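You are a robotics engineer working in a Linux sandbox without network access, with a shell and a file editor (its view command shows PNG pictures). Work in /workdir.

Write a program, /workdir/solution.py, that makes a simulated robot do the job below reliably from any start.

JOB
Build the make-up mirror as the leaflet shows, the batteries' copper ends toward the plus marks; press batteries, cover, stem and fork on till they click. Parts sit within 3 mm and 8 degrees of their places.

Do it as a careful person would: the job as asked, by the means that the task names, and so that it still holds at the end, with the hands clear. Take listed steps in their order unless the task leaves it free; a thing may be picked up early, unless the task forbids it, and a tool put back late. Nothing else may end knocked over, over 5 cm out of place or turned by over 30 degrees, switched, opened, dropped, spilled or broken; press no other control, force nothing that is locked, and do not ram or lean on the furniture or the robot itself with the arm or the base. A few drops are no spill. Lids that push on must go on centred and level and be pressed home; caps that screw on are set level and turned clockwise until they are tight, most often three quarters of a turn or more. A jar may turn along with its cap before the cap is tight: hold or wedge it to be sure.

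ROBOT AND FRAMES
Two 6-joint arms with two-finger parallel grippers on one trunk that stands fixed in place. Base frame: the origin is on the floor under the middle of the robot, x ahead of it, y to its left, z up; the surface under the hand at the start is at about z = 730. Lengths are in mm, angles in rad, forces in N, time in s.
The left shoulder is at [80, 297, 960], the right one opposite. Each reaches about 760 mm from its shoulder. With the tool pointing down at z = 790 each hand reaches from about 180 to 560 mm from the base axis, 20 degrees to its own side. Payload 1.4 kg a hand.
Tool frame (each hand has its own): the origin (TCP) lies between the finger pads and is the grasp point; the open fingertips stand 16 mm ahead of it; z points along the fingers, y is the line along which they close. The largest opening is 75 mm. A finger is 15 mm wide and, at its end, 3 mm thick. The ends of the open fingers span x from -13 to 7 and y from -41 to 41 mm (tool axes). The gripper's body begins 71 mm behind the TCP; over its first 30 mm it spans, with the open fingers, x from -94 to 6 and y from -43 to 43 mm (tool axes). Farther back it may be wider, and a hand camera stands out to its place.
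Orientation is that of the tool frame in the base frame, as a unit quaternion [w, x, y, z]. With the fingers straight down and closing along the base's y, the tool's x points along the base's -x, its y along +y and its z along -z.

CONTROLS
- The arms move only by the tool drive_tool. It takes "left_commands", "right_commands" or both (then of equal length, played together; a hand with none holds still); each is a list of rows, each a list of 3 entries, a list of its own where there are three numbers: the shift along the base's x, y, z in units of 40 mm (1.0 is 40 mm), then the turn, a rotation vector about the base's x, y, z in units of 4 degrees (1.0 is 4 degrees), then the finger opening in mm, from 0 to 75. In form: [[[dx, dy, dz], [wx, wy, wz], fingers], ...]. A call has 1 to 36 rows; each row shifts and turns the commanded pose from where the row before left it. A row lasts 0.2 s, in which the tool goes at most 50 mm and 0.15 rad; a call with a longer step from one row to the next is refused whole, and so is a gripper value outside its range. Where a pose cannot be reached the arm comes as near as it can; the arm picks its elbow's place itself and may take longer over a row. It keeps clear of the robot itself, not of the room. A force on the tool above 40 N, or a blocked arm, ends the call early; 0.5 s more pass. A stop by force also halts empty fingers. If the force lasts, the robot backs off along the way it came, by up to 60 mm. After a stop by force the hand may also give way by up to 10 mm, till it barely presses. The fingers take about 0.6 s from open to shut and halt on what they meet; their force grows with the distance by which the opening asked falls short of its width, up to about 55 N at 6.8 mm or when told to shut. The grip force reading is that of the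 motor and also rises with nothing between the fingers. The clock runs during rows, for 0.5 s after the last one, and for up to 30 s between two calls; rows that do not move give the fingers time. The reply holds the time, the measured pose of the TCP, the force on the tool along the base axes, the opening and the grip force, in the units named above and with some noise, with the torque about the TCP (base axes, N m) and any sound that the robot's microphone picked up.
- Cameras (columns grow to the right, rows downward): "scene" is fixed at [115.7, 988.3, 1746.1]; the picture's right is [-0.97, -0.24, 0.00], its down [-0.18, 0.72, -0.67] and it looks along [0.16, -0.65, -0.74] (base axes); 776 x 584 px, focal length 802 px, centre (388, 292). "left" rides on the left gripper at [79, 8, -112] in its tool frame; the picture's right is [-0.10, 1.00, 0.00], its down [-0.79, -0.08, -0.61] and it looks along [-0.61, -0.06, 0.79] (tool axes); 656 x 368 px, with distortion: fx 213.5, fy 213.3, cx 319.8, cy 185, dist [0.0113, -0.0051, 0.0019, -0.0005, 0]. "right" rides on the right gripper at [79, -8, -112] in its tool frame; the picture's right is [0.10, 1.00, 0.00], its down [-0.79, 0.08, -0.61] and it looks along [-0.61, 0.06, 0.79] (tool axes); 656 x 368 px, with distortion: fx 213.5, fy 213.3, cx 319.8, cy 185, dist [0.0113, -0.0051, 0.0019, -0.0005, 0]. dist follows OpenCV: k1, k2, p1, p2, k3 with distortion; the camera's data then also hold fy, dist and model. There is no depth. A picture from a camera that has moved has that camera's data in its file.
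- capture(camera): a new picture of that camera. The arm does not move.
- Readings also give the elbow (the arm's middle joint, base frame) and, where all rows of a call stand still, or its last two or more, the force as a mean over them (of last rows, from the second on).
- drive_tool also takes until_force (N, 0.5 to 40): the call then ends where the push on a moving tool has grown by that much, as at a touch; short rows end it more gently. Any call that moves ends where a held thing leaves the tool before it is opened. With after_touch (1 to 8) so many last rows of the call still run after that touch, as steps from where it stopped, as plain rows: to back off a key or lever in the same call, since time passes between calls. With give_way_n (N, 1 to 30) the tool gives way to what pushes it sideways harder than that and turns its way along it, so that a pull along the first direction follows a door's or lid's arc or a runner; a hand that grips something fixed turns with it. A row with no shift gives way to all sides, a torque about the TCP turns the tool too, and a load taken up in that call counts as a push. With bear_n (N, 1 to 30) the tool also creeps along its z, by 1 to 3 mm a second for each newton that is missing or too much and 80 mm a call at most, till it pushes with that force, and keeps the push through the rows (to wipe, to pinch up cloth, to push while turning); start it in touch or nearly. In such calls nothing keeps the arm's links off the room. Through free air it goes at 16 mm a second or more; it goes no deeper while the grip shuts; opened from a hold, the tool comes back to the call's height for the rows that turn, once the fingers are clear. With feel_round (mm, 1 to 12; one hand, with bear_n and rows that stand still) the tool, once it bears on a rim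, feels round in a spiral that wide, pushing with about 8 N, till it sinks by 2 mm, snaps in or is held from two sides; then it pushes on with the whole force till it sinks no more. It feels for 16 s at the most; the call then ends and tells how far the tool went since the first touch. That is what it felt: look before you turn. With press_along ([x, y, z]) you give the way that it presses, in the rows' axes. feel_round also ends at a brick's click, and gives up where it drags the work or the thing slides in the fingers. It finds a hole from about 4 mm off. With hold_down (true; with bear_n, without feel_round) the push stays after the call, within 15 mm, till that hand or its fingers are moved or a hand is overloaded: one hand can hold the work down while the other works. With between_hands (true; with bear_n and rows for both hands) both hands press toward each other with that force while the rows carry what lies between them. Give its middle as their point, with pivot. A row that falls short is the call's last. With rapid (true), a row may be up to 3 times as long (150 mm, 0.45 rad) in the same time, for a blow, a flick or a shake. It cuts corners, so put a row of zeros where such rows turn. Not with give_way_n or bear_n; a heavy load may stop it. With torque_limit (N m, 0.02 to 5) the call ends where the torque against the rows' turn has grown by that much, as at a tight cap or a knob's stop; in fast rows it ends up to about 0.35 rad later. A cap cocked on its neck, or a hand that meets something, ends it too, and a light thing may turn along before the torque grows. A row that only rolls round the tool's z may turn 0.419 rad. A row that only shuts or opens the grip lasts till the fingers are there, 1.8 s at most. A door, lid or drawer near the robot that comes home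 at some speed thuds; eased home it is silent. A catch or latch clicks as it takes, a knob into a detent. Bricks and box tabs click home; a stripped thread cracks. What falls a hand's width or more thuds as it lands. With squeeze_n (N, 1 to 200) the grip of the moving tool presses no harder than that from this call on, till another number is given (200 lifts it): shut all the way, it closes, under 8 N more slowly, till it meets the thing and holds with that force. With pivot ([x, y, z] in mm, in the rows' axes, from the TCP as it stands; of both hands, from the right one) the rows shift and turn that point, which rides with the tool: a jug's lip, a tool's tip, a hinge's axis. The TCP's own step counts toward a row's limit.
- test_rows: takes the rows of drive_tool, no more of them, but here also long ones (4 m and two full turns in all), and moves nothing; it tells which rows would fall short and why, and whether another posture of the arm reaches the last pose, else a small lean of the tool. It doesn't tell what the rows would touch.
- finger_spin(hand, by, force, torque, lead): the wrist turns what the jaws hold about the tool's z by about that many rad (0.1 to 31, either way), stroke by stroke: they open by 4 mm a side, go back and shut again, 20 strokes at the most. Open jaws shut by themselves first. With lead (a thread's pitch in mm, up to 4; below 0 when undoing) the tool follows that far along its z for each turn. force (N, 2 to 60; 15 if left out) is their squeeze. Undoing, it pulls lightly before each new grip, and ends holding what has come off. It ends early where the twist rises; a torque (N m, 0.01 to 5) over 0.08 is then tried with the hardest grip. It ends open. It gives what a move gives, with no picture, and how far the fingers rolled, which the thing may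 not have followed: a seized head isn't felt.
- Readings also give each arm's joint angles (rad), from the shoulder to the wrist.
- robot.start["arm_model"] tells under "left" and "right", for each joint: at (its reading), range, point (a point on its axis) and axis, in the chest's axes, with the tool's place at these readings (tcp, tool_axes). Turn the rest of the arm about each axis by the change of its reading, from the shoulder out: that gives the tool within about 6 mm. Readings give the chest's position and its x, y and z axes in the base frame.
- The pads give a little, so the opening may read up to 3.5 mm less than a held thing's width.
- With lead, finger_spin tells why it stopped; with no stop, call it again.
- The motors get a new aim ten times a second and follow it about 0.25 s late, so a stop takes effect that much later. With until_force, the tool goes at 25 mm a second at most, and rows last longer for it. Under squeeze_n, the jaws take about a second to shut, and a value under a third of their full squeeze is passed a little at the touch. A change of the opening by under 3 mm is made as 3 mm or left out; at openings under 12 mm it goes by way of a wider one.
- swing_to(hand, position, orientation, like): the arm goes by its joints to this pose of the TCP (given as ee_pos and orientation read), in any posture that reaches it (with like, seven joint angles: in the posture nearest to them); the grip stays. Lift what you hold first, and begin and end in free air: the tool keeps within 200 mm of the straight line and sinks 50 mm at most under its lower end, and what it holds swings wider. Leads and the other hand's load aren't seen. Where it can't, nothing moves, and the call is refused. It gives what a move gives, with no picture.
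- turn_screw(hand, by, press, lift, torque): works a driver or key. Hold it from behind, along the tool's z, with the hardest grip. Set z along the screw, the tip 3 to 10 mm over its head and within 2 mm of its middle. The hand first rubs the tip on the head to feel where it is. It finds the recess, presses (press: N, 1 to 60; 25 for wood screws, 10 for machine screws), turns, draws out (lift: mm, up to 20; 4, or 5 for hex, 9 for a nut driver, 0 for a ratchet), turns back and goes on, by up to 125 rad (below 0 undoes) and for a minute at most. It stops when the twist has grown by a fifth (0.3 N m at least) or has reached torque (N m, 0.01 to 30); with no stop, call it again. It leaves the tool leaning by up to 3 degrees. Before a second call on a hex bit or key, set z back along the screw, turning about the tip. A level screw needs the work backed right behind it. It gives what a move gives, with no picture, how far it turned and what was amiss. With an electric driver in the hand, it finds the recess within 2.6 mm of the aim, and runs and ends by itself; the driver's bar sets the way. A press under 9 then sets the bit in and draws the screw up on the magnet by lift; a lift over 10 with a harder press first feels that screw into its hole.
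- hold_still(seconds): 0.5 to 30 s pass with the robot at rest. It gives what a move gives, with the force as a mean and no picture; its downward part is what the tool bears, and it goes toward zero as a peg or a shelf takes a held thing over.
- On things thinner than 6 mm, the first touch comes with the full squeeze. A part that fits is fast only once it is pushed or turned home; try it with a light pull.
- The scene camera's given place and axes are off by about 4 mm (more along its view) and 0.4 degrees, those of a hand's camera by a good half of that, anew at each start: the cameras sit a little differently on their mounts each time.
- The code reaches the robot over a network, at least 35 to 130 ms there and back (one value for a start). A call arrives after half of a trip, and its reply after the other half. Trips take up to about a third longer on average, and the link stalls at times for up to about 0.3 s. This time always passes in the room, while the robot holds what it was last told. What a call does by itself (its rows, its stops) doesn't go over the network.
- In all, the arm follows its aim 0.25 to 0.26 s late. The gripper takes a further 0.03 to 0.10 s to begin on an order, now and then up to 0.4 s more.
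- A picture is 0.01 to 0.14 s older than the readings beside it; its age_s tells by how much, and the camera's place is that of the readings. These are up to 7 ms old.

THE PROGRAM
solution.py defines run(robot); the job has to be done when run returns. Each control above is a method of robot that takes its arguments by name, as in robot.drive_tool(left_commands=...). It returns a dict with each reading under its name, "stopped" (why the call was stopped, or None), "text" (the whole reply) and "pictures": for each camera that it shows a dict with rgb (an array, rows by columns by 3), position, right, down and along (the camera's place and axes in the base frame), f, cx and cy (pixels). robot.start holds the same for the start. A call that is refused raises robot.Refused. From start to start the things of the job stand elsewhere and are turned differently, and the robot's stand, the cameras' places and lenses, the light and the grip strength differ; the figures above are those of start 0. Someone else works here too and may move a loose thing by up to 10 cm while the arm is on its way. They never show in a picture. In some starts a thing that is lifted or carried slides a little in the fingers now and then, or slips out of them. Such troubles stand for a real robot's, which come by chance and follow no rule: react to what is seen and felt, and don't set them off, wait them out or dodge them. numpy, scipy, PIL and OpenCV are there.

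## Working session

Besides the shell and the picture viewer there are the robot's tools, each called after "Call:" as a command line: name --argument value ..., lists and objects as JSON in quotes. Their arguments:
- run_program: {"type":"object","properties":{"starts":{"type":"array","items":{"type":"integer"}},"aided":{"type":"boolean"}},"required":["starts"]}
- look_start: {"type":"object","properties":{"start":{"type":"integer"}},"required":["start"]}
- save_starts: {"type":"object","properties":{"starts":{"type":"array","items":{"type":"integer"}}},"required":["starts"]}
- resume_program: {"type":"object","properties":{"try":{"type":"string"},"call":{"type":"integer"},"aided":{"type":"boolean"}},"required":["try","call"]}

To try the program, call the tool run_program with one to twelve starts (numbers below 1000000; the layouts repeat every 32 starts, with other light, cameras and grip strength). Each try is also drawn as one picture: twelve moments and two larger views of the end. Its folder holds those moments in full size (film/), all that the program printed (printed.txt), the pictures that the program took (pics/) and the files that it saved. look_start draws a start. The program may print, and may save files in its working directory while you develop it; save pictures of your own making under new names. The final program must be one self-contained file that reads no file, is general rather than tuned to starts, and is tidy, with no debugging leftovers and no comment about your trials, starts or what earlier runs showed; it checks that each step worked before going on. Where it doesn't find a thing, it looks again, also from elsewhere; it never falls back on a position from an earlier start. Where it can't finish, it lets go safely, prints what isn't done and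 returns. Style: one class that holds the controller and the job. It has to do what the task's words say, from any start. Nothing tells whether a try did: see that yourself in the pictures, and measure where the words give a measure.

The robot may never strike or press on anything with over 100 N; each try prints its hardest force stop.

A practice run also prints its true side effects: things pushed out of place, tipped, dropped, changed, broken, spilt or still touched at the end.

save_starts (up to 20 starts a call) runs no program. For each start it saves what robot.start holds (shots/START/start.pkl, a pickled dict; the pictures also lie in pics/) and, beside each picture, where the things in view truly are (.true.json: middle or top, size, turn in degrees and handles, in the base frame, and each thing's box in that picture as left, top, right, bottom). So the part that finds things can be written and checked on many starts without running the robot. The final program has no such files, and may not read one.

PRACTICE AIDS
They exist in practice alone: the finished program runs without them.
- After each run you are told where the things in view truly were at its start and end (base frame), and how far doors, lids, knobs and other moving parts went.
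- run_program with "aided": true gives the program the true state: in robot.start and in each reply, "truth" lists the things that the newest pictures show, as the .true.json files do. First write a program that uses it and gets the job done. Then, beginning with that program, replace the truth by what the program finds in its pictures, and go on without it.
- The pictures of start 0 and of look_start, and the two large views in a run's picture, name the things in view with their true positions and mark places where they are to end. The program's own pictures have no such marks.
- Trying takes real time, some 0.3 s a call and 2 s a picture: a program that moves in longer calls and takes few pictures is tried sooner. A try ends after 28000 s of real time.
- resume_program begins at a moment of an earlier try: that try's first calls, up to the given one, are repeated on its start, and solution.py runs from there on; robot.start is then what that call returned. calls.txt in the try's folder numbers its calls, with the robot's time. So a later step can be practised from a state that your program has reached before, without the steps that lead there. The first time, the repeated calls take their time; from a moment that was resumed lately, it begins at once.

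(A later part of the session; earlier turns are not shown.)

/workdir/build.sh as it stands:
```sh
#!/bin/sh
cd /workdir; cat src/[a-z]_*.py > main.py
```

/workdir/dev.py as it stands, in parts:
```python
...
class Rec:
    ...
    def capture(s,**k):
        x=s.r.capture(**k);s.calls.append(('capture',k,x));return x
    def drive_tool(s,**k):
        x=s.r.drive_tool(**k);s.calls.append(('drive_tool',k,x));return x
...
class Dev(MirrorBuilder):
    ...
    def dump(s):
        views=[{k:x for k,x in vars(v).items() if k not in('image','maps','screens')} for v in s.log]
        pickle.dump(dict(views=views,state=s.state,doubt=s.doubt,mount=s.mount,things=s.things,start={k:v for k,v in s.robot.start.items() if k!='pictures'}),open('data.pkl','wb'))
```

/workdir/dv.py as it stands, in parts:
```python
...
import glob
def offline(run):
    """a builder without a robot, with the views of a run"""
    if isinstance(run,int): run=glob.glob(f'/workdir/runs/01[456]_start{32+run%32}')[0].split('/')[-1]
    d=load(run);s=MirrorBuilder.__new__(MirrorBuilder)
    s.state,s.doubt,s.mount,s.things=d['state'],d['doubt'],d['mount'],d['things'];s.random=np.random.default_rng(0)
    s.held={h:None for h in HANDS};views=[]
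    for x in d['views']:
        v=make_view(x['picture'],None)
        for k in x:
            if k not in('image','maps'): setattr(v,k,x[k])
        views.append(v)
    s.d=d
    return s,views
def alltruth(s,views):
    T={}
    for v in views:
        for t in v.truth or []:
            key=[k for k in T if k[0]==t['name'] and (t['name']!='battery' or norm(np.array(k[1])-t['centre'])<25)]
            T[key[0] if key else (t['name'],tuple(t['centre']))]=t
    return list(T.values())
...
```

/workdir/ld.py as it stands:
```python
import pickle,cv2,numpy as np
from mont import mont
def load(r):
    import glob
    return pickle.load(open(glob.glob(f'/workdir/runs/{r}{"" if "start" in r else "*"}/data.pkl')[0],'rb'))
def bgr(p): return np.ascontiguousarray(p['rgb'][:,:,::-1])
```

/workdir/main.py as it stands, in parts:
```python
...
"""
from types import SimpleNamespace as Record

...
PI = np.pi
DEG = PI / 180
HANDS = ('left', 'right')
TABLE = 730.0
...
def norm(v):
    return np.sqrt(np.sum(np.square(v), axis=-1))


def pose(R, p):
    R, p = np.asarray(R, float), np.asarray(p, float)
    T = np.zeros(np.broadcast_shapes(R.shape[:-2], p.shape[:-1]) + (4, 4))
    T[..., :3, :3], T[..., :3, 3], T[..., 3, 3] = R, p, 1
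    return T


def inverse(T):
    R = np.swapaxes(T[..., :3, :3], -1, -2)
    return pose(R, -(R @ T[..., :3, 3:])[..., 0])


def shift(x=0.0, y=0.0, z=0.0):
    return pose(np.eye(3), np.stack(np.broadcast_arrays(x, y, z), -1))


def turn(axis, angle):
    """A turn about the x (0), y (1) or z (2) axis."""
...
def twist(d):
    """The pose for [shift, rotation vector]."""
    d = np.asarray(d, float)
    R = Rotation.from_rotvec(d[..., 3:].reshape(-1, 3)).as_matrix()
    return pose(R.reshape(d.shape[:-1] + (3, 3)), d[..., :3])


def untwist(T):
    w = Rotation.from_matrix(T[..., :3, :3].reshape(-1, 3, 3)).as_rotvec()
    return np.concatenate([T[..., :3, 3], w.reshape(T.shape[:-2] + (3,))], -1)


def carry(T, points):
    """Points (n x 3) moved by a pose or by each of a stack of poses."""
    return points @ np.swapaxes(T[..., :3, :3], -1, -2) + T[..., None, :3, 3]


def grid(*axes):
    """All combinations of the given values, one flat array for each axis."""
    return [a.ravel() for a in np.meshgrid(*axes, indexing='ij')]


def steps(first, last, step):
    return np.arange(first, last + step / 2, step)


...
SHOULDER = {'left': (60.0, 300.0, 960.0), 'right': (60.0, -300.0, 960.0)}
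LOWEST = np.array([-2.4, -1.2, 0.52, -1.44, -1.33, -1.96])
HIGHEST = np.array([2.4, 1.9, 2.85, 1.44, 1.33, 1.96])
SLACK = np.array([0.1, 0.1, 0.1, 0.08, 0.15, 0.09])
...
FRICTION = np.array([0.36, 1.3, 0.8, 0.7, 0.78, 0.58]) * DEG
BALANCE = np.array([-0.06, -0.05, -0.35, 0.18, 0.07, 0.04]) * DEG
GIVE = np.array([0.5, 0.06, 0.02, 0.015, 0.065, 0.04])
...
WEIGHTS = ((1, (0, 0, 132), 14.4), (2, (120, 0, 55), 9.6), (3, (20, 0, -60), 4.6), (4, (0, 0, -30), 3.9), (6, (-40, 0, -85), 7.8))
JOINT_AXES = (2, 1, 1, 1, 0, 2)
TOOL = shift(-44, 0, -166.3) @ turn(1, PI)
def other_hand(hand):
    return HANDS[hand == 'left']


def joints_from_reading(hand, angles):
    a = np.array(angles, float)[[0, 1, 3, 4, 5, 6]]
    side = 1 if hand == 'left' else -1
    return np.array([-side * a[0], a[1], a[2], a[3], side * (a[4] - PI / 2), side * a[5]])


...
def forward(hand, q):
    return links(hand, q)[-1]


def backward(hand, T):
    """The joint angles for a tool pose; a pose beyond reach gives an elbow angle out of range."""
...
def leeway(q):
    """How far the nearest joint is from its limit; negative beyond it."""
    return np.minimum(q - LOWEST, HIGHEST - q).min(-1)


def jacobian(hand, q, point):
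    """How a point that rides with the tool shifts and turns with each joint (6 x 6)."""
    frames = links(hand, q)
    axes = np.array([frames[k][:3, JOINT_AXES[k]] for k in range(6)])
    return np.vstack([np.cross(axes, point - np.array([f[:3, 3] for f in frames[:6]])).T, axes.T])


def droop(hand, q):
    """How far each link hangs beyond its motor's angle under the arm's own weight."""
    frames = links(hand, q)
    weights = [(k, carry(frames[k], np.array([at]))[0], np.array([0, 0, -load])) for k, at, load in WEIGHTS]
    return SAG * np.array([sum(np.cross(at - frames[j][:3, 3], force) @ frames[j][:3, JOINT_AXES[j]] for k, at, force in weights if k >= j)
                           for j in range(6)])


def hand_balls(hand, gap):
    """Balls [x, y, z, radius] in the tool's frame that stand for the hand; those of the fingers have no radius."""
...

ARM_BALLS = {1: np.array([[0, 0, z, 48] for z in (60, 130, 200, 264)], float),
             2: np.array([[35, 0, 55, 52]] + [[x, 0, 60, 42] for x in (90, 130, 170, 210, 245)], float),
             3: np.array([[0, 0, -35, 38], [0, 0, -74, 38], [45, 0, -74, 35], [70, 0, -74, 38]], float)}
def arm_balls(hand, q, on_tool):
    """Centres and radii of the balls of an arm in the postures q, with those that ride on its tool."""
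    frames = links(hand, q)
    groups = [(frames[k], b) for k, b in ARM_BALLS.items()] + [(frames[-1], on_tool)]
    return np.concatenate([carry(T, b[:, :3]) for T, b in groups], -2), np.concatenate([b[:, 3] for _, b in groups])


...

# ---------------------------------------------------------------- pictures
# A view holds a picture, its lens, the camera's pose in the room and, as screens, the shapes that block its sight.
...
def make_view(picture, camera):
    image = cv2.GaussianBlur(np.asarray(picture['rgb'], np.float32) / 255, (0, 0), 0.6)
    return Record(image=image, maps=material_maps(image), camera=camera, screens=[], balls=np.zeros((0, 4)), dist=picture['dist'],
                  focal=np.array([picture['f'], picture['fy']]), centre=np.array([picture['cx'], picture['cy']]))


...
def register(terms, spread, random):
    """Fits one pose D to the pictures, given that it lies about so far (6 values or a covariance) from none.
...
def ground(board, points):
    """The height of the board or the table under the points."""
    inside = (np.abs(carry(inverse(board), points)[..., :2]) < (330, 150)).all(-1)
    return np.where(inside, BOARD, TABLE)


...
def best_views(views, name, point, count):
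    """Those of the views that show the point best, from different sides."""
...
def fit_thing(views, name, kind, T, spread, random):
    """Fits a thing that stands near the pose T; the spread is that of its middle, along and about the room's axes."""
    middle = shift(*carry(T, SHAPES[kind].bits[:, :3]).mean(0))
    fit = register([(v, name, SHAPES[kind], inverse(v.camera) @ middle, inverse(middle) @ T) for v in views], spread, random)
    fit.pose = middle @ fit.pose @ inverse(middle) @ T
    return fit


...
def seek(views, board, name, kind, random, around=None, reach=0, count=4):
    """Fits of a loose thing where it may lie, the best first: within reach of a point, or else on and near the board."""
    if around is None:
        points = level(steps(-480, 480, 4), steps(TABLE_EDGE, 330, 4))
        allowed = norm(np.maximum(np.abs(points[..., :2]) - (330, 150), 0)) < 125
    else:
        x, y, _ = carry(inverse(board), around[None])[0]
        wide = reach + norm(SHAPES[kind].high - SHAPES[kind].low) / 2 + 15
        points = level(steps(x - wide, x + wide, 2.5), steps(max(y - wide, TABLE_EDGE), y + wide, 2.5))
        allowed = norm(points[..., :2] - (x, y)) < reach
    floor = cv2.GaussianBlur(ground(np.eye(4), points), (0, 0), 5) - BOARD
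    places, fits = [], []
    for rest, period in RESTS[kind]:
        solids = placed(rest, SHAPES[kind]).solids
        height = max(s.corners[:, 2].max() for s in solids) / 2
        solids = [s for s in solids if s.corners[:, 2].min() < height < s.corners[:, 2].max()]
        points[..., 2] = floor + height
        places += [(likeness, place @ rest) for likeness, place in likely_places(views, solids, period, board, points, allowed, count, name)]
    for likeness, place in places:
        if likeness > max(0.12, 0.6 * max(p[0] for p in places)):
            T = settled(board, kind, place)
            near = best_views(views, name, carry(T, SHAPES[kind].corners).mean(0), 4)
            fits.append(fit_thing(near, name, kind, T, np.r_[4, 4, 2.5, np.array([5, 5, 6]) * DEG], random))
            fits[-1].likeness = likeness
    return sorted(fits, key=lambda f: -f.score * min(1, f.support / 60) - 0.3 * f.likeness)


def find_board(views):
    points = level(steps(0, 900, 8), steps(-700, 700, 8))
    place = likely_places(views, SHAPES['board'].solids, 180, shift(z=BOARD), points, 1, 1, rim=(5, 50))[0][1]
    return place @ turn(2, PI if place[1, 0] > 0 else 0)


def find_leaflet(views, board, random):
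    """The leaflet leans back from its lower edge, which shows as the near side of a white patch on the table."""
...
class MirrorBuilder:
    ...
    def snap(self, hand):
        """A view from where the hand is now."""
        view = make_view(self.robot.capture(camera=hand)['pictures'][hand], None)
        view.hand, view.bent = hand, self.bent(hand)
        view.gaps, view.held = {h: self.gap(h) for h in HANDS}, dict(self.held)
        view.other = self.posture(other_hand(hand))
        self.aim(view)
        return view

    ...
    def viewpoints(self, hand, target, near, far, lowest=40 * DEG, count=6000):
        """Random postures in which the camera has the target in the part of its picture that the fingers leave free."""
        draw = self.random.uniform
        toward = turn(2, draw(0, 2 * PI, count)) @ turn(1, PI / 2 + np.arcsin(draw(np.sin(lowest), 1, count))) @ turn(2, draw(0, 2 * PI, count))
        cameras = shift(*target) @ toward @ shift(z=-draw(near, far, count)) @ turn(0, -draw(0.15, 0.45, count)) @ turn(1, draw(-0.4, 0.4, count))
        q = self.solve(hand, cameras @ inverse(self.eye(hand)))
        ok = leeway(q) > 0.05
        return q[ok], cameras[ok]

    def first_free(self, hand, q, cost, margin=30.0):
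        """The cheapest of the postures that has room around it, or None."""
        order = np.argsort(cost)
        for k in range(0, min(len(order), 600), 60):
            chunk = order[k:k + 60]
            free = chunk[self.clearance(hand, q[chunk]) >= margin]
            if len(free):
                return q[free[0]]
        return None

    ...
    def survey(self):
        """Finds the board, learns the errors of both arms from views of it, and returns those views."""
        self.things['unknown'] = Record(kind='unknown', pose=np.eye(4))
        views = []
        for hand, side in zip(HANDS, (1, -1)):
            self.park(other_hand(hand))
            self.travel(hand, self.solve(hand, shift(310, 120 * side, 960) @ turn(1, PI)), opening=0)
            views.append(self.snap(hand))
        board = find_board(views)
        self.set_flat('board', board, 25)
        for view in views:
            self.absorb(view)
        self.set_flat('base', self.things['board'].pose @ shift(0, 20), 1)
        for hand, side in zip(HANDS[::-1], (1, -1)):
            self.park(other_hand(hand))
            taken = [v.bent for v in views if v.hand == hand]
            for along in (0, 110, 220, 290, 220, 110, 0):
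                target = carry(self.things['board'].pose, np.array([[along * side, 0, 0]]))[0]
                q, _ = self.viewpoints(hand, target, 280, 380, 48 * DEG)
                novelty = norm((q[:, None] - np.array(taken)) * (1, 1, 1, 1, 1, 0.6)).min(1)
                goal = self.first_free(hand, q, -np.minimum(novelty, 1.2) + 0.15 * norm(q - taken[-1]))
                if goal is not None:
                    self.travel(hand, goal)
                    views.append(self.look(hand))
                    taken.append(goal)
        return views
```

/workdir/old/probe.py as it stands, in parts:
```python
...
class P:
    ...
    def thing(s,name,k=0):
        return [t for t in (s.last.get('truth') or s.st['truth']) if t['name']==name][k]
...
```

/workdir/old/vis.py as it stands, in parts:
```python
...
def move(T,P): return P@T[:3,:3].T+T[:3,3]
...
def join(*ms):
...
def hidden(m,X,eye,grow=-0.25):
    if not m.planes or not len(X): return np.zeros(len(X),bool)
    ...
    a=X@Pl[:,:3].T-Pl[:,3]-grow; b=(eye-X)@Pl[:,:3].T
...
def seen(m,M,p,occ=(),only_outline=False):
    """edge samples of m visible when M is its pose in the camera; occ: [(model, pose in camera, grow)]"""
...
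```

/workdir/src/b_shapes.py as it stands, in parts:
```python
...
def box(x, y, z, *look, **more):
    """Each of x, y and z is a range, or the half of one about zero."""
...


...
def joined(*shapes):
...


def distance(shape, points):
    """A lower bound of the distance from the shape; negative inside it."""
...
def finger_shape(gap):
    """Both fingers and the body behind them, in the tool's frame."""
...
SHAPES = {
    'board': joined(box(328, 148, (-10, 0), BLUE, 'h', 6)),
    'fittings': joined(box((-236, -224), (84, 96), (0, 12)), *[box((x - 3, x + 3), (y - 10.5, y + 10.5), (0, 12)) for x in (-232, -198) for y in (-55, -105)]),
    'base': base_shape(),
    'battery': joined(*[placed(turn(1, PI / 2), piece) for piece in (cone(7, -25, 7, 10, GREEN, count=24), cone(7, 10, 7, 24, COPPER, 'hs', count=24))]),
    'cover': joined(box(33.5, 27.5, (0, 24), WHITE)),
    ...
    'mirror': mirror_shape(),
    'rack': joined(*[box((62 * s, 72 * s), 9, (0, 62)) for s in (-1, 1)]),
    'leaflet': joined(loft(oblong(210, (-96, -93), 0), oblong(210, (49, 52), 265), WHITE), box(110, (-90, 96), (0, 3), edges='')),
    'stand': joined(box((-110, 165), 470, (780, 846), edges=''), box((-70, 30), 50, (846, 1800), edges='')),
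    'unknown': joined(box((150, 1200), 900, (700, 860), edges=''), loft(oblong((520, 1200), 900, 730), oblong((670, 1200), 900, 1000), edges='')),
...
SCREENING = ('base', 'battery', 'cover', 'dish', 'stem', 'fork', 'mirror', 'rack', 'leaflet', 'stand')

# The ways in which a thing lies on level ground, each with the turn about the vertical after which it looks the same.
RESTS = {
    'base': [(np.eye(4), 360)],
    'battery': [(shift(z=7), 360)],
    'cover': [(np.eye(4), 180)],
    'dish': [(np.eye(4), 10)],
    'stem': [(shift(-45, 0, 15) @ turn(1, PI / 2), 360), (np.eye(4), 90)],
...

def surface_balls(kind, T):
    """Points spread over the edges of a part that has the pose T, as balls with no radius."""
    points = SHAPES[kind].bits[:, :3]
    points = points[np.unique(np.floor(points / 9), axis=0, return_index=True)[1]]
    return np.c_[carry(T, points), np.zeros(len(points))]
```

```bash
cd /workdir && python3 - <<'E'
p='src/b_shapes.py';s=open(p).read()
s+='''

# ---------------------------------------------------------------- how the parts are held and where they go

PARTS = {'first battery': 'battery', 'second battery': 'battery', 'cover': 'cover', 'dish': 'dish', 'stem': 'stem', 'fork': 'fork', 'mirror': 'mirror'}
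DOWN = turn(0, PI)

# The turns that leave a part as good as it was.
ALIKE = {'battery': turn(0, steps(-60, 60, 10) * DEG), 'dish': turn(2, steps(0, 350, 10) * DEG), 'stem': turn(2, steps(0, 270, 90) * DEG),
         **{kind: turn(2, np.array([0, PI])) for kind in ('cover', 'fork', 'mirror')}}


def pinches(frames, width, tilts, depths, cost=0.0):
    """Rows [tool pose, width, cost] that pinch each frame's origin along its y, so far ahead of the TCP, tilted from its z."""
    frames = frames.reshape(-1, 4, 4)
    k, tilt, flip, depth = grid(np.arange(len(frames)), tilts, (0, PI), depths)
    poses = frames[k] @ turn(1, tilt * DEG) @ turn(2, flip) @ shift(z=-depth)
    return np.c_[poses.reshape(-1, 16), width + 0 * k, np.broadcast_to(cost, len(frames))[k] + 0.05 * (depth - min(depths))]


def grips(kind):
    """The ways to hold a part: the tool's poses in its frame, the width between the fingers, and a cost."""
    quarters = turn(2, steps(0, 90, 90) * DEG)
    if kind == 'battery':
        along, roll = grid((-4, 0, 4), steps(-40, 40, 10))
        rows = [pinches(shift(along) @ turn(0, roll * DEG) @ DOWN, 14, steps(-48, 48, 12), (10, 12), 0.05 * np.abs(along))]
    elif kind == 'cover':
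        rows = [pinches(shift(z=14) @ turn(2, a) @ DOWN, width, steps(-48, 48, 12), (7, 11), cost) for a, width, cost in ((0, 55, 0), (PI / 2, 67, 0.6))]
    elif kind == 'dish':
        rows = [pinches(shift(z=22) @ turn(2, steps(0, 170, 10) * DEG) @ DOWN, 57, steps(-48, 48, 12), (3, 7))]
    elif kind == 'stem':
        height, around = grid((42, 54), steps(0, 350, 10))
        rows = [pinches(shift(z=height) @ turn(2, around * DEG) @ turn(1, PI / 2), 18, steps(-10, 60, 10), (4, 8), 0.5),
                pinches(shift(z=92) @ quarters @ DOWN, 12, steps(-30, 30, 10), (10,))]
    elif kind == 'fork':
        side, height = grid((-67, 67), (45, 58, 70))
        rows = [pinches(shift(side, 0, height) @ quarters[1] @ DOWN, 10, steps(-110, 110, 10), (6, 9), 0.5 + 0.01 * (height - 45)),
                pinches(shift(z=23) @ DOWN, 18, steps(-45, 45, 5), (9,)),
                pinches(shift(np.array([-38, 38]), 0, 23) @ turn(0, PI / 2), 8, np.r_[steps(-40, 40, 20), steps(140, 220, 20)], (8,), 1.0)]
    else:
        around = steps(-70, 70, 10)
        rows = [pinches(turn(1, around * DEG) @ shift(z=49) @ DOWN, 14, steps(-60, 60, 10), (4,), (around / 60) ** 2)]
    rows = np.vstack(rows)
    poses, points = rows[:, :16].reshape(-1, 4, 4), SHAPES[kind].bits[::3, :3]
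    hands = {width: finger_shape(width + 1.5) for width in set(rows[:, 16])}
    fits = [distance(hands[width], carry(inverse(T), points)).min() > 0 for T, width in zip(poses, rows[:, 16])]
    return Record(poses=poses[fits], widths=rows[fits, 16], costs=rows[fits, 17])
'''
s=s.replace("""    'rack': joined(*[box((62 * s, 72 * s), 9, (0, 62)) for s in (-1, 1)]),
""","""    'rack': joined(*[box((62 * s, 72 * s), 9, (0, 62)) for s in (-1, 1)]),
""")
open(p,'w').write(s)
E
cat > src/d_motion.py <<'E'

# What is learnt about the robot and the room as the job goes on, as one vector with its covariance: for each arm the
# error of its foot, of its joints' zeros and of its camera's mount, and a stray error of the joints that fades as they
# move; then how far the board, the base and each part lie from where they were first put down in the model.
FOOT, ZERO, MOUNT, STRAY = ({h: slice(24 * i + 6 * k, 24 * i + 6 * k + 6) for i, h in enumerate(HANDS)} for k in range(4))
PLACE = {name: slice(48 + 6 * i, 54 + 6 * i) for i, name in enumerate(('board', 'base', *PARTS))}
STRAY_SPREAD = np.array([0.07, 0.07, 0.08, 0.13, 0.13, 0.13]) * DEG
ARM_GUESS = np.r_[0, 0, 0, 0, -0.8 * DEG, np.zeros(19)]
ARM_ROOT = np.diag(np.r_[4.5, 5, 2.5, np.array([0.3, 0.3, 0.1, 0.6, 0.5, 0.5, 2.6, 1.5, 2.4]) * DEG, 1.7, 1.7, 2.2, [0.2 * DEG] * 3, STRAY_SPREAD])
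ARM_ROOT[[0, 2], 9] = 6.5, -1.2


def spread(place, angle):
    """A spread for each of a pose's six values, from mm and degrees; each may be one number or three."""
    return np.r_[place + np.zeros(3), angle * np.full(3, DEG)]


class Failure(Exception):
    """A step did not work out."""


class MirrorBuilder:
    """The controller and the job."""

    def __init__(self, robot):
        self.robot = robot
        self.reply = robot.start
        self.random = np.random.default_rng(0)
        self.state = np.r_[ARM_GUESS, ARM_GUESS, np.zeros(6 * len(PLACE))]
        self.doubt = np.zeros((len(self.state),) * 2)
        self.doubt[:24, :24] = self.doubt[24:48, 24:48] = ARM_ROOT @ ARM_ROOT.T
        self.commanded = {h: self.read_pose(h) for h in HANDS}
        self.order = {h: backward(h, self.commanded[h]) for h in HANDS}
        self.bias = {h: BALANCE.copy() for h in HANDS}
        self.heading = {h: np.zeros(6) for h in HANDS}
        self.last_seen_at = {h: self.motors(h) for h in HANDS}
        self.opening = {h: 75.0 for h in HANDS}
        self.grips = {kind: grips(kind) for kind in ALIKE}
        self.things = {}
        self.put('stand', 'stand', np.eye(4))
        self.mount = {}
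        for h in HANDS:
            picture = robot.capture(camera=h)['pictures'][h]
            axes = Rotation.from_matrix(np.array([picture[k] for k in ('right', 'down', 'along')]).T)
            self.mount[h] = inverse(self.commanded[h]) @ pose(axes.as_matrix(), picture['position'])

    # ------------------------------------------------------------ where the arms are

    def read_pose(self, hand):
        w, x, y, z = self.reply[hand + '_orientation']
        return pose(Rotation.from_quat([x, y, z, w]).as_matrix(), self.reply[hand + '_ee_pos'])

    def motors(self, hand):
        """The joint readings, refined by the reading of the tool's place, which has more digits."""
        q = joints_from_reading(hand, self.reply[hand + '_joint angles'])
        at = forward(hand, q)[:3, 3]
        J = jacobian(hand, q, at)[:3]
        return q + J.T @ np.linalg.solve(J @ J.T + 2e4 * np.eye(3), self.reply[hand + '_ee_pos'] - at)

    def gap(self, hand):
        return self.reply[hand + '_finger_gap']

    def bent(self, hand):
        """The motors' angles with what the links bend beyond them."""
        q = self.motors(hand)
        lag = self.order[hand] - q
        lag[0] = np.clip(lag[0], -0.6 * DEG, 0.6 * DEG)
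        return q + droop(hand, q) - GIVE * lag

    def posture(self, hand):
        """The true angles of the joints."""
        return self.bent(hand) + self.state[ZERO[hand]] + self.state[STRAY[hand]]

    def foot(self, hand, state=None):
        at = shift(*SHOULDER[hand])
        return at @ twist((self.state if state is None else state)[..., FOOT[hand]]) @ inverse(at)

    def tool(self, hand, q=None):
        """The true pose of the tool, now or in the postures q."""
        return self.foot(hand) @ forward(hand, self.posture(hand) if q is None else q)

    def solve(self, hand, T):
        return backward(hand, inverse(self.foot(hand)) @ T)

    def eye(self, hand, state=None):
        """The camera's pose in the tool's frame."""
        return self.mount[hand] @ twist((self.state if state is None else state)[..., MOUNT[hand]])

    # ------------------------------------------------------------ where the things are

    def put(self, name, kind, T, doubt=None, anchor=None):
        """Starts afresh on a thing's pose. It rides on its anchor, a hand or a thing; the doubt is along the room's axes."""
        self.things[name] = Record(kind=kind, anchor=anchor, home=inverse(self.where(anchor)) @ T)
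        if name in PLACE:
            at = PLACE[name]
            self.state[at] = self.doubt[at, :] = self.doubt[:, at] = 0
            self.loosen(name, doubt)

    def loosen(self, name, doubt):
        """Allows for a thing's having shifted along the room's axes and turned about its middle by about so much."""
        T = self.where(name)
        middle = shift(*middle_of(self.things[name].kind, T))
        root = untwist(inverse(T) @ middle @ twist(np.diag(doubt) * 1e-3) @ inverse(middle) @ T).T * 1e3
        self.doubt[PLACE[name], PLACE[name]] += root @ root.T

    def where(self, name, state=None, bents=None):
        """The pose in the room of a thing or of a hand's tool: as known now, or for other states and readings."""
        state = self.state if state is None else state
        if name is None:
            return np.eye(4)
        if name in HANDS:
            q = (bents[name] if bents else self.bent(name)) + state[..., ZERO[name]] + state[..., STRAY[name]]
            return self.foot(name, state) @ forward(name, q)
        return self.where(self.things[name].anchor, state, bents) @ self.on_anchor(name, state)

    def on_anchor(self, name, state=None):
        home = self.things[name].home
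        return home @ twist((self.state if state is None else state)[..., PLACE[name]]) if name in PLACE else home

    def held(self, hand):
        """The name of what the hand holds, or None."""
        return next((name for name, thing in self.things.items() if thing.anchor == hand), None)

    def scenery(self, *but):
        """The shapes and poses of the things that are not in a hand, by name."""
        return {name: (SHAPES[t.kind], self.where(name)) for name, t in self.things.items() if t.anchor not in HANDS and name not in but}

    # ------------------------------------------------------------ keeping clear

    def load(self, hand):
        """The balls that ride on the tool: the hand's own, and points on what it holds."""
        name = self.held(hand)
        if name is None:
            return hand_balls(hand, self.opening[hand])
        return np.vstack([hand_balls(hand, self.gap(hand)), surface_balls(self.things[name].kind, self.on_anchor(name))])

    def balls(self, hand, q, on_tool):
        centres, radii = arm_balls(hand, q, on_tool)
        return carry(self.foot(hand), centres), radii

    def clearance(self, hand, q, on_tool=None, scenery=None, alone=False, cap=35.0, give=0.0):
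        """For each posture, how far the arm is from the table and the board (lowered by give), from the things,
        from its own shoulder and, unless alone, from the other arm."""
        centres, radii = self.balls(hand, q, self.load(hand) if on_tool is None else on_tool)
        least = np.minimum((centres[..., 2] - radii).min(-1) - TABLE + give, cap)
        for name, (shape, T) in (self.scenery() if scenery is None else scenery).items():
            T = shift(z=-give) @ T if name == 'board' else T
            corners = carry(T, shape.corners)
            near = ((centres > corners.min(0) - cap - radii[:, None]) & (centres < corners.max(0) + cap + radii[:, None])).all(-1)
            i, j = np.nonzero(near)
            local = carry(inverse(T), centres[i, j])
            near = np.maximum(local - shape.high, shape.low - local).max(1) - radii[j] < least[i]
            i, j, local = i[near], j[near], local[near]
            for k in range(0, len(i), 20000):
                np.minimum.at(least, i[k:k + 20000], distance(shape, local[k:k + 20000]) - radii[j[k:k + 20000]])
        few = np.flatnonzero((radii > 12) | (np.arange(len(radii)) % 7 == 0))
        low, outer = few[few < len(ARM_BALLS[1])], few[few >= len(ARM_BALLS[1]) + len(ARM_BALLS[2])]
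        apart = norm(centres[:, low, None] - centres[:, None, outer]) - radii[low, None] - radii[outer]
        least = np.minimum(least, np.where(apart < 0, apart, cap).min((1, 2)))
        if not alone:
            other = other_hand(hand)
            theirs, their_radii = self.balls(other, self.posture(other), self.load(other))
            for k in np.flatnonzero((their_radii > 12) | (np.arange(len(theirs)) % 7 == 0)):
                least = np.minimum(least, (norm(centres[:, few] - theirs[k]) - radii[few]).min(-1) - their_radii[k] - 25)
        return least

    def between(self, hand, a, b, step=35.0):
        """Postures from a (left out) to b, such that the tool goes at most about so far from one to the next."""
        T = forward(hand, a + np.linspace(0, 1, 13)[:, None] * (b - a))
        d = untwist(inverse(T[:-1]) @ T[1:])
        count = int(np.ceil(max(norm(d[:, :3]).max(), norm(d[:, 3:]).max() * 320, 0.01) * 12 / step))
        return a + np.linspace(0, 1, count + 1)[1:, None] * (b - a)

    def route(self, hand, goal, margin=28.0):
        """Postures by way of which the arm gets to the goal with room to spare, or None."""
        start, on_tool, scenery = self.posture(hand), self.load(hand), self.scenery()
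        ends = np.array([start, goal])
        room, tips = self.clearance(hand, ends), self.tool(hand, ends)[:, :3, 3]
        if room[1] < 0:
            return None

        def free(a, b):
            path = self.between(hand, a, b, 20)
            away = norm(self.tool(hand, path)[:, None, :3, 3] - tips)
            return (self.clearance(hand, path, on_tool, scenery) >= np.minimum(margin, (room - 2 + 0.2 * away).min(1))).all()

        if free(start, goal):
            return [goal]
        blend = self.random.choice([0, 0, 0.3, 0.5, 0.7, 1, 1], (500, 1))
        raised = self.random.uniform(0, 1, (500, 1))
        vias = start + blend * (goal - start) + self.random.normal(size=(500, 6)) * 0.35 * raised
        vias[:, 1:3] += raised * (np.array([0.0, 1.5]) - vias[:, 1:3])
        vias = np.vstack([vias, *(self.solve(hand, shift(z=steps(20, 120, 20)) @ T) for T in self.tool(hand, ends))])
        vias = vias[leeway(vias) > -0.02]
        vias = vias[self.clearance(hand, vias, on_tool, scenery) >= margin]
        firsts, lasts = (list(islice((v for v in vias[np.argsort(norm(vias - end) + 0.7 * norm(vias - far))[:120:3]] if free(end, v)), 10))
                         for end, far in ((start, goal), (goal, start)))
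        ways = [[a, goal] for a in firsts] + [[b, goal] for b in lasts] + [[a, b, goal] for a in firsts for b in lasts]
        ways += [[a, HIGH + (swing, 0, 0, 0, 0, 0), b, goal] for a in firsts[:3] for b in lasts[:3] for swing in (a[0], b[0])]
        for way in sorted(ways, key=lambda w: norm(np.diff([start] + w, axis=0)).sum() + 0.1 * len(w)):
            if all(free(a, b) for a, b in zip([start] + way, way)):
                return way
        return None

    # ------------------------------------------------------------ moving

    def send(self, hand, orders, opening=None, rest=1, **options):
        """Sends these angles to the motors, one set a row; tells whether all rows ran."""
        if opening is not None:
            self.opening[hand] = float(np.clip(opening, 0, 75))
        rows = []
        for goal in list(orders) + [None] * rest:
            goal = self.order[hand] if goal is None else np.clip(goal, LOWEST - SLACK, HIGHEST + SLACK)
            for q in self.between(hand, self.order[hand], goal, 45):
                T, last = forward(hand, q), self.commanded[hand]
                turned = Rotation.from_matrix(T[:3, :3] @ last[:3, :3].T).as_rotvec()
                rows.append([((T[:3, 3] - last[:3, 3]) / 40).tolist(), (turned / (4 * DEG)).tolist(), self.opening[hand]])
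                self.order[hand], self.commanded[hand] = q, T
        for k in range(0, len(rows), 36):
            self.reply = self.robot.drive_tool(**{hand + '_commands': rows[k:k + 36]}, **options)
            self.note(hand)
            if self.reply['stopped']:
                self.commanded[hand] = self.read_pose(hand)
                self.order[hand] = backward(hand, self.commanded[hand])
                return False
        return True

    def orders(self, hand, path):
        """What the motors have to be told so that the joints, against their friction, follow the path."""
        orders, last = [], self.posture(hand)
        for q in path:
            moves = np.abs(q - last) > 0.12 * DEG
            self.heading[hand] = np.where(moves, np.sign(q - last), self.heading[hand])
            last = np.where(moves, q, last)
            orders.append(self.motor_angles(hand, q) + self.bias[hand] + FRICTION * (1 + GIVE) * self.heading[hand])
        return orders

    def motor_angles(self, hand, q):
        return q - self.state[ZERO[hand]] - self.state[STRAY[hand]] - droop(hand, q)

    def follow(self, hand, path, opening=None, learn=0.7, **options):
        """Follows the postures of a path through free air, and learns from how far each joint fell short."""
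        moved = np.abs(path[-1] - self.posture(hand)) > 0.12 * DEG
        if not self.send(hand, self.orders(hand, path), opening, **options):
            raise Failure('the %s arm was stopped: %s' % (hand, self.reply['stopped']))
        self.bias[hand] += learn * moved * np.clip(path[-1] - self.posture(hand), -4 * DEG, 4 * DEG)

    def line(self, hand, start, goal, step):
        """The postures on the tool's straight way from one pose (left out) to another."""
        d = untwist(inverse(start) @ goal)
        count = int(max(norm(d[:3]), 200 * norm(d[3:])) / step) + 1
        return self.solve(hand, start @ twist(np.linspace(0, 1, count + 1)[1:, None] * d))

    def glide(self, hand, T, step=5.0, **options):
        self.follow(hand, self.line(hand, self.tool(hand), T, step), **options)

    def travel(self, hand, goal, opening=None):
        way = self.route(hand, goal)
        if way is None and self.park(other_hand(hand)):
            way = self.route(hand, goal)
        if way is None:
            raise Failure('no free way for the %s arm' % hand)
        legs = [self.between(hand, a, b) for a, b in zip([self.posture(hand)] + way, way)]
        last = self.between(hand, legs[-1][-2] if len(legs[-1]) > 1 else ([self.posture(hand)] + way)[-2], goal, 12)
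        self.follow(hand, np.vstack([np.vstack(legs)[:-1], last]), opening)

    def park(self, hand):
        """Takes an arm out of the other's way; tells whether it had to move."""
        goal = HIGH + (0.75 if hand == 'left' else -0.75, 0, 0, 0, 0, 0)
        if np.abs(self.posture(hand) - goal).max() < 0.1 or self.route(hand, goal) is None:
            return False
        self.travel(hand, goal)
        return True

    def note(self, hand):
        pass
E
cat > src/e_look.py <<'E'

    # ------------------------------------------------------------ looking

    def snap(self, hand):
        """A view from where the hand is now."""
        view = make_view(self.robot.capture(camera=hand)['pictures'][hand], None)
        view.hand, view.bents, view.gaps = hand, {h: self.bent(h) for h in HANDS}, {h: self.gap(h) for h in HANDS}
        view.scores = {}
        self.aim(view)
        return view

    def camera(self, view, state):
        return self.where(view.hand, state, view.bents) @ self.eye(view.hand, state)

    def aim(self, *views):
        """Works out where views were taken from and what stood in their way."""
        for view in views:
            view.camera = self.camera(view, self.state)
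            view.screens = [(h, finger_shape(view.gaps[h]), self.where(h, None, view.bents), 2.0) for h in HANDS]
            view.screens += [(name, SHAPES[t.kind], self.where(name, None, view.bents), 1.0 if t.anchor in HANDS else -0.5)
                             for name, t in self.things.items() if t.kind in SCREENING]
            other = other_hand(view.hand)
            centres, radii = self.balls(other, view.bents[other] + self.state[ZERO[other]], hand_balls(other, 0))
            view.balls = np.c_[centres, radii][radii > 10]

    def learn(self, view, name):
        """Fits a thing in a view and corrects all that is known by it. Tells whether it is there; None if it is hidden."""
        kind = self.things[name].kind
        states = self.state + np.vstack([np.zeros(len(self.state)), 1e-4 * np.eye(len(self.state))])
        M = inverse(self.camera(view, states)) @ self.where(name, states, view.bents)
        H = untwist(inverse(M[0]) @ M[1:]).T / 1e-4
        cover = H @ self.doubt @ H.T + np.diag((spread(0.2, 0.25) if name in PARTS else spread((0.1, 0.1, 0.2), 0.03)) ** 2)
        terms = [(view, name, SHAPES[kind], M[0], np.eye(4))]
        fit = register(terms, cover, self.random)
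        for wider in (2, 4):
            if fit.support >= 25 and fit.score < 1.35 * LEAST_SCORE[kind]:
                fit = max(fit, register(terms, wider * cover, self.random), key=lambda f: f.score)
        view.scores[name] = fit.score, fit.support
        if fit.support < 25 or fit.score < LEAST_SCORE[kind]:
            return None if fit.support < 25 else False
        gain = self.doubt @ H.T @ np.linalg.inv(cover)
        self.state += gain @ untwist(fit.pose)
        self.doubt -= gain @ (cover - np.linalg.inv(np.linalg.inv(cover) + 0.5 * fit.information)) @ gain.T
        self.aim(view)
        return True

    def absorb(self, view, *names):
        """Learns from the board, the base and the named parts in a view that was taken after the arms had moved on."""
        for hand in HANDS:
            at, moved = STRAY[hand], norm(view.bents[hand] - self.last_seen_at[hand])
            if moved > 0.002:
                kept = 0.92 * np.exp(-moved / 0.6)
                self.last_seen_at[hand] = view.bents[hand]
                self.state[at] *= kept
                self.doubt[at, :] *= kept
                self.doubt[:, at] *= kept
                self.doubt[at, at] += (1 - kept ** 2) * np.diag(STRAY_SPREAD ** 2)
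        self.aim(view)
        view.shows = {name: self.learn(view, name) for name in ('board', 'base', *names) if name in self.things}

    def look(self, hand, *names):
        view = self.snap(hand)
        self.absorb(view, *names)
        return view

    def viewpoints(self, hand, target, near, far, lowest=40 * DEG, highest=90 * DEG, count=6000):
        """Random postures in which the camera has the target in the part of its picture that the fingers leave free."""
        draw = self.random.uniform
        toward = turn(2, draw(0, 2 * PI, count)) @ turn(1, PI / 2 + np.arcsin(draw(np.sin(lowest), np.sin(highest), count)))
        cameras = shift(*target) @ toward @ turn(2, draw(0, 2 * PI, count)) @ shift(z=-draw(near, far, count))
        cameras = cameras @ turn(0, -draw(0.15, 0.45, count)) @ turn(1, draw(-0.4, 0.4, count))
        q = self.solve(hand, cameras @ inverse(self.eye(hand)))
        ok = leeway(q) > 0.05
        return q[ok], cameras[ok]

    def first_free(self, hand, q, cost, margin=30.0, **options):
        """The cheapest of the postures that has room around it, or None."""
        order = np.argsort(cost)
        for k in range(0, min(len(order), 600), 60):
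            chunk = order[k:k + 60]
            free = chunk[self.clearance(hand, q[chunk], **options) >= margin]
            if len(free):
                return q[free[0]]
        return None

    # ------------------------------------------------------------ the survey

    def survey(self):
        """Finds the board, learns the errors of both arms from views of it, and returns those views."""
        self.put('unknown', 'unknown', np.eye(4))
        views = []
        for hand, side in zip(HANDS, (1, -1)):
            self.park(other_hand(hand))
            self.travel(hand, self.solve(hand, shift(310, 120 * side, 960) @ turn(1, PI)), opening=0)
            views.append(self.snap(hand))
        self.put('board', 'board', find_board(views), spread((25, 25, 0), (0, 0, 6)))
        for view in views:
            self.absorb(view)
        board = self.where('board')
        self.put('base', 'base', board @ shift(0, 20), spread((1.5, 1.5, 0), (0, 0, 0.5)), 'board')
        self.put('fittings', 'fittings', board, anchor='board')
        self.put('rack', 'rack', board @ shift(225, 85), anchor='board')
        self.put('mirror', 'mirror', board @ shift(225, 85, 59), spread(1, 1.5), 'board')
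        for hand, side in zip(HANDS[::-1], (1, -1)):
            self.park(other_hand(hand))
            taken = [v.bents[hand] for v in views if v.hand == hand]
            for along in (0, 110, 220, 290, 220, 110, 0):
                target = carry(self.where('board'), np.array([[along * side, 0, 0]]))[0]
                q, _ = self.viewpoints(hand, target, 280, 380, 48 * DEG)
                novelty = norm((q[:, None] - np.array(taken)) * (1, 1, 1, 1, 1, 0.6)).min(1)
                goal = self.first_free(hand, q, -np.minimum(novelty, 1.2) + 0.15 * norm(q - taken[-1]))
                if goal is not None and self.route(hand, goal):
                    self.travel(hand, goal)
                    views.append(self.look(hand))
                    taken.append(goal)
        return views

    def take_stock(self, views):
        """Finds the leaflet and the loose parts in the views."""
        board = self.where('board')
        self.aim(*views)
        self.put('leaflet', 'leaflet', find_leaflet(views, board, self.random), anchor='board')
        for name in ('fork', 'stem', 'dish', 'cover', 'first battery', 'second battery'):
            self.aim(*views)
            fits = seek(views, board, name, PARTS[name], self.random)
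            if fits:
                self.put(name, PARTS[name], fits[0].pose, spread((2.5, 2.5, 1.5), 3), 'board')
        del self.things['unknown']
E
python3 - <<'E'
p='/workdir/src/a_geo.py';s=open(p).read()
s=s.replace("from types import","from itertools import islice\nfrom types import")
s=s.replace("JOINT_AXES = (2","HIGH = np.array([0, -0.2, 1.75, 1.2, 0, 0])\nJOINT_AXES = (2")
s=s.replace("ARM_BALLS = {1: np.array([[0, 0, z, 48] for z in (60, 130, 200, 264)], float),","ARM_BALLS = {1: np.array([[0, 0, 0, 66]] + [[0, 0, z, 48] for z in (60, 130, 200, 264)], float),")
open(p,'w').write(s)
p='/workdir/src/b_shapes.py';s=open(p).read()
s=s.replace('''def surface_balls(kind, T):''','''def middle_of(kind, T):
    return carry(T, SHAPES[kind].bits[:, :3].mean(0, keepdims=True))[..., 0, :]


def surface_balls(kind, T):''')
s=s.replace("\n# The ways in which a thing lies","""
# How well a thing's outline has to fit a picture for it to count as seen.
LEAST_SCORE = {'board': 0.3, 'base': 0.28, 'battery': 0.24, 'cover': 0.3, 'dish': 0.28, 'stem': 0.17, 'fork': 0.2, 'mirror': 0.25}

# The ways in which a thing lies""")
s=s.replace("box((-70, 30), 50, (846, 1800), edges='')","box((-70, 30), 50, (846, 1800), edges='')")
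open(p,'w').write(s)
p='/workdir/src/c_vision.py';s=open(p).read()
s=s.replace("middle = shift(*carry(T, SHAPES[kind].bits[:, :3]).mean(0))","middle = shift(*middle_of(kind, T))")
s=s.replace("best_views(views, name, carry(T, SHAPES[kind].corners).mean(0), 4)","best_views(views, name, middle_of(kind, T), 4)")
open(p,'w').write(s)
E
tail -9 o1.txt | sed 's/0\././g' | cut -c1-230; ./build.sh; python3 -c "
from main import *
import time
for k in ALIKE:
    t=time.time();g=grips(k);print(k,len(g.poses),{w:int((g.widths==w).sum()) for w in set(g.widths)},round(time.time()-t,1))
"
```

```text
21 fork .32 .51 e2 | .09 .37 e353  stem .29 .59 e1 | .17 .53 e13  cover .51 .89 e1 | .32 .77 e9  dish .61 .72 e1 | .19 .46 e355  battery .52 .53 e4 | .28 .60 e2 | .25 .40 e12
22 fork .40 .43 e1 | .19 .33 e54  stem .36 .64 e1 | .20 .58 e16  cover .68 .82 e2 | .39 .74 e11  dish .51 .66 e1  battery .54 .72 e1 | .51 .69 e3 | .31 .44 e13
23 fork .33 .53 e4 | .13 .46 e529  stem .34 .64 e3 | .22 .57 e17  cover .53 .79 e1 | .30 .74 e9  dish .56 .80 e1 | .14 .51 e553  battery .41 .63 e2 | .30 .49 e11 | .27 .43 e16
24 fork .32 .49 e3 | .07 .32 e485  stem .26 .51 e3 | .19 .59 e466  cover .53 .70 e5 | .32 .63 e9  dish .52 .77 e4  battery .44 .65 e2 | .25 .63 e5 | .16 .39 e15
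25 fork .25 .52 e4 | .24 .45 e352  stem .26 .59 e5 | .21 .55 e16  cover .49 .78 e6 | .30 .69 e14  dish .35 .70 e11 | .11 .47 e648  battery .49 .52 e7 | .38 .63 e10
26 fork .36 .54 e2 | .09 .42 e537  stem .28 .62 e2 | .14 .60 e15  cover .70 .86 e0 | .25 .60 e369  dish .36 .57 e14 | .15 .42 e378  battery .51 .58 e3 | .44 .62 e1 | .16 .39 e21
27 fork .31 .55 e4 | .12 .43 e468  stem .34 .70 e3 | .19 .64 e16  cover .57 .76 e3 | .28 .65 e7  dish .65 .57 e4 | .07 .55 e420  battery .39 .64 e2 | .36 .64 e1 | .23 .41 e14
28 fork .45 .55 e2 | .09 .36 e475  stem .34 .66 e1 | .17 .60 e17  cover .64 .81 e2 | .37 .75 e8  dish .56 .69 e2 | .15 .70 e684  battery .60 .70 e2 | .41 .71 e2 | .42 .47 e14
29 fork .37 .69 e2  stem .29 .62 e2 | .24 .46 e320  cover .60 .73 e2 | .35 .66 e9  dish .58 .68 e3 | .21 .49 e370  battery .48 .67 e1 | .77 .75 e4
battery 972 {np.float64(14.0): 972} 0.1
dish 648 {np.float64(57.0): 648} 0.0
stem 1678 {np.float64(18.0): 1650, np.float64(12.0): 28} 0.4
cover 72 {np.float64(67.0): 36, np.float64(55.0): 36} 0.0
fork 556 {np.float64(8.0): 24, np.float64(10.0): 532} 0.1
mirror 390 {np.float64(14.0): 390} 0.0
```

```bash
cd /workdir && python3 - <<'E'
p='src/b_shapes.py';s=open(p).read()
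s=s.replace("""                pinches(shift(z=23) @ DOWN, 18, steps(-45, 45, 5), (9,)),
""","")
s=s.replace('''

def pinches(''','''
# For each kind of part: how deep it sinks into its seat, how much wider than it the fingers open to take it and to let
# it go there, and how hard they squeeze.
HANDLING = {kind: Record(sinks=sinks, take=take, leave=leave, squeeze=squeeze) for kind, (sinks, take, leave, squeeze) in {
    'battery': (10, 18, 7, 45), 'cover': (14, 20, 14, 25), 'dish': (6, 18, 14, 15),
    'stem': (15, 26, 24, 200), 'fork': (15, 22, 20, 200), 'mirror': (19, 22, 18, 40)}.items()}
HOVER = 12.0
BACK = 45.0


def pinches(''')
open(p,'w').write(s)
E
cat > src/f_plan.py <<'E'

    # ------------------------------------------------------------ planning

    def seats(self, name):
        """The poses in which a part sits right."""
        kind = PARTS[name]
        on, place = self.seat_of[name]
        return self.where(on) @ place @ ALIKE[kind]

    def strain(self, hand, tools, lift):
        """A cost for tool poses, by their tilt and by the joints' leeway there, when lifted and when drawn back."""
        room = leeway(self.solve(hand, np.stack([tools, shift(z=lift) @ tools, tools @ shift(z=-BACK)]))).min(0)
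        tilt = np.arccos(np.clip(-tools[..., 2, 2], -1, 1))
        return np.where(room > -0.03, 0.8 * tilt ** 2 + 0.06 / (np.abs(room + 0.03) + 0.04), np.inf)

    def crowding(self, hand, tools, openings, lift, scenery):
        """A cost for tool poses by how near they bring the empty hand to the things around."""
        costs = np.zeros(len(tools))
        for opening in np.unique(openings):
            T, on_tool = tools[openings == opening], hand_balls(hand, min(opening, 75))
            stops = np.stack([T, shift(z=lift) @ T, T @ shift(z=-BACK / 2), T @ shift(z=-BACK)])
            room = self.clearance(hand, self.solve(hand, stops.reshape(-1, 4, 4)), on_tool, scenery, True, 9.0, 4.0).reshape(4, -1).min(0)
            tips = carry(T, on_tool[on_tool[:, 2] > 10, :3])
            above = (tips[..., 2] - ground(self.where('board'), tips)).min(1) > 0.3
            costs[openings == opening] = np.where(above & (room > 1), 4 / np.maximum(room, 1) - 4 / 9, np.inf)
        return costs

    def reach_costs(self, hand, name, places, holds, seated):
        """For each hold, the cost of having the part at the best of the places, and which place that is."""
        how = HANDLING[PARTS[name]]
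        lift, scenery = how.sinks + HOVER if seated or name == 'mirror' else 30.0, self.scenery(name)
        tools = places[None] @ holds.poses[:, None]
        strains = self.strain(hand, tools, lift)
        costs = np.full(strains.shape, np.inf)
        for column in np.argsort(strains, 1).T[:3]:
            i = np.flatnonzero(np.isfinite(strains[np.arange(len(column)), column]) & np.isinf(costs.min(1)))
            j = column[i]
            for more, extra in [(how.leave, 0)] if seated else [(how.take, 0), (how.take / 2, 0.8)]:
                k = np.flatnonzero(costs[i, j] > strains[i, j] + 0.8)
                crowded = self.crowding(hand, tools[i[k], j[k]], holds.widths[i[k]] + more, lift, scenery)
                costs[i[k], j[k]] = np.minimum(costs[i[k], j[k]], strains[i[k], j[k]] + crowded + extra)
        return costs.min(1), costs.argmin(1)

    def spots(self, name, count=500):
        """Poses in which the part can be set down on the board, away from all else."""
        kind, draw = PARTS[name], self.random.uniform
        rests = np.array([rest for rest, _ in RESTS[kind]])[self.random.integers(len(RESTS[kind]), size=count)]
        spots = self.where('board') @ shift(draw(-290, 290, count), draw(-125, 125, count)) @ turn(2, draw(0, 2 * PI, count)) @ rests
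        points = carry(spots, surface_balls(kind, np.eye(4))[:, :3])
        free = (np.abs(carry(inverse(self.where('board')), points)[..., :2]) < (324, 144)).all((1, 2))
        for shape, T in self.scenery(name, 'board').values():
            free[free] = distance(shape, carry(inverse(T), points[free])).min(1) > 18
        return spots[free]

    def plan_move(self, name):
        """The best next move of a part: with which hand and hold, and whether to its seat or to a spot on the way there."""
        kind, holder = PARTS[name], self.things[name].anchor
        grips, seats = self.grips[kind], self.seats(name)
        if holder in HANDS:
            starts = {holder: Record(poses=inverse(self.on_anchor(name))[None], widths=np.array([self.width]), costs=np.zeros(1))}
        else:
            starts = {h: usable(grips, self.reach_costs(h, name, self.where(name)[None], grips, False)[0]) for h in HANDS}

        def best_to(places, seated):
            moves = [Record(cost=np.inf)]
            for hand, holds in starts.items():
                if len(holds.costs):
                    costs, where = self.reach_costs(hand, name, places, holds, seated)
                    k = np.argmin(costs + holds.costs)
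                    moves.append(Record(cost=costs[k] + holds.costs[k], hand=hand, hold=holds.poses[k], width=holds.widths[k],
                                        goal=places[where[k]], seated=seated))
            return min(moves, key=lambda m: m.cost)

        best = best_to(seats, True)
        if best.cost > DETOUR + 1.2 and kind in RESTS:
            ends = {h: usable(grips, self.reach_costs(h, name, seats, grips, True)[0]) for h in HANDS}
            spots = self.spots(name)

            def guess(holds_by_hand):
                some = {h: thinned(holds, 120, self.random) for h, holds in holds_by_hand.items() if len(holds.costs)}
                return np.min([(self.strain(h, spots[:, None] @ holds.poses, 30.0) + holds.costs).min(1) for h, holds in some.items()]
                              + [np.full(len(spots), 99.0)], 0)

            for spot in spots[np.argsort(guess(starts) + guess(ends))[:6]]:
                move = best_to(spot[None], False)
                move.cost += DETOUR + min([(self.reach_costs(h, name, spot[None], holds, False)[0] + holds.costs).min()
                                           for h, holds in ends.items() if len(holds.costs)] + [30.0])
                best = min(best, move, key=lambda m: m.cost)
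        if np.isinf(best.cost):
            raise Failure('no hand can move the %s' % name)
        return best
E
cat >> src/b_shapes.py <<'E'


def usable(holds, costs):
    """Those of the holds whose added costs are finite."""
    ok = np.isfinite(costs)
    return Record(poses=holds.poses[ok], widths=holds.widths[ok], costs=(holds.costs + costs)[ok])


def thinned(holds, count, random):
    """At most so many of the holds, the cheap ones by preference."""
    keep = np.argsort(holds.costs + random.exponential(3.0, len(holds.costs)))[:count]
    return Record(poses=holds.poses[keep], widths=holds.widths[keep], costs=holds.costs[keep])
E
sed -i 's/^BACK = 45.0/BACK = 45.0\nDETOUR = 1.5/' src/b_shapes.py
python3 - <<'E'
p='/workdir/src/d_motion.py';s=open(p).read()
s=s.replace("""        self.things = {}
""","""        self.things = {}
        self.width = 0.0
        self.seat_of = {'first battery': ('base', shift(-64, 13, 33)), 'second battery': ('base', shift(-64, -13, 33)),
                        'cover': ('base', shift(-64, 0, 22)), 'dish': ('base', shift(64, 0, 22)), 'stem': ('base', shift(z=22)),
                        'fork': ('stem', shift(z=84)), 'mirror': ('fork', shift(z=84))}
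""")
open(p,'w').write(s)
p='/workdir/dv.py';s=open(p).read()
a=s.index('def offline');b=s.index('def alltruth')
s=s[:a]+'''class Fake:
    def __init__(s,d): s.start=d['start'];s.d=d
    def capture(s,camera):
        v=[v for v in s.d['views'] if v['hand']==camera][0];return dict(pictures={camera:v['picture']})
def replay(n,verbose=False):
    """the survey of an old run, through the present code"""
    d=load(glob.glob(f'/workdir/runs/01[456]_start{32+n%32}')[0].split('/')[-1]);s=MirrorBuilder(Fake(d));s.mount=d['mount'];s.robot=None;views=[]
    for x in d['views']:
        v=make_view(x['picture'],None);h=x['hand'];o=other_hand(h);v.hand=h;v.gaps=x['gaps'];v.scores={};v.picture=x['picture']
        v.bents={h:x['bent'],o:x['other']-d['state'][ZERO[o]]};views.append(v)
    s.aim(*views[:2]);s.put('unknown','unknown',np.eye(4))
    s.put('board','board',find_board(views[:2]),spread((25,25,0),(0,0,6)))
    for v in views[:2]: s.absorb(v)
    board=s.where('board')
    s.put('base','base',board@shift(0,20),spread((1.5,1.5,0),(0,0,.5)),'board');s.put('fittings','fittings',board,anchor='board')
    s.put('rack','rack',board@shift(225,85),anchor='board');s.put('mirror','mirror',board@shift(225,85,59),spread(1,1.5),'board')
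    for v in views[2:]: s.absorb(v)
    return s,views
'''+s[b:]
open(p,'w').write(s)
E
./build.sh; mkdir -p cache; cat > t11.py <<'E'
from dv import *
import sys,time
for n in map(int,sys.argv[1:]):
    t=time.time();s,views=replay(n);t1=time.time()-t;s.take_stock(views);s.grips=None
    pickle.dump(s,open(f'cache/s{n}.pkl','wb'))
    print(n,'%.0f %.0f'%(t1,time.time()-t),' '.join('%d/%d'%tuple(100*v.scores.get(k,(0,0))[0]*(v.scores.get(k,(0,0))[1]>25) for k in('board','base')) for v in views),untwist(s.on_anchor('base'))[:3],flush=True)
E
export OMP_NUM_THREADS=1 OPENBLAS_NUM_THREADS=1; python3 t11.py 25 12 2
```

```text
25 2 14 61/0 39/0 35/36 40/35 32/34 41/0 42/0 50/41 41/39 61/49 65/45 66/50 58/42 61/0 64/51 70/47 [-1.37 20.63  0.  ]
12 2 14 60/0 58/0 60/48 75/48 64/91 52/0 63/42 77/63 69/51 73/52 69/48 68/48 63/0 72/46 70/55 54/54 [-0.01 20.61  0.  ]
2 3 16 55/0 66/0 56/56 72/47 64/60 71/0 58/44 64/51 59/57 55/45 61/38 59/0 59/54 35/19 42/42 54/26 [ 0.   20.45  0.  ]
```

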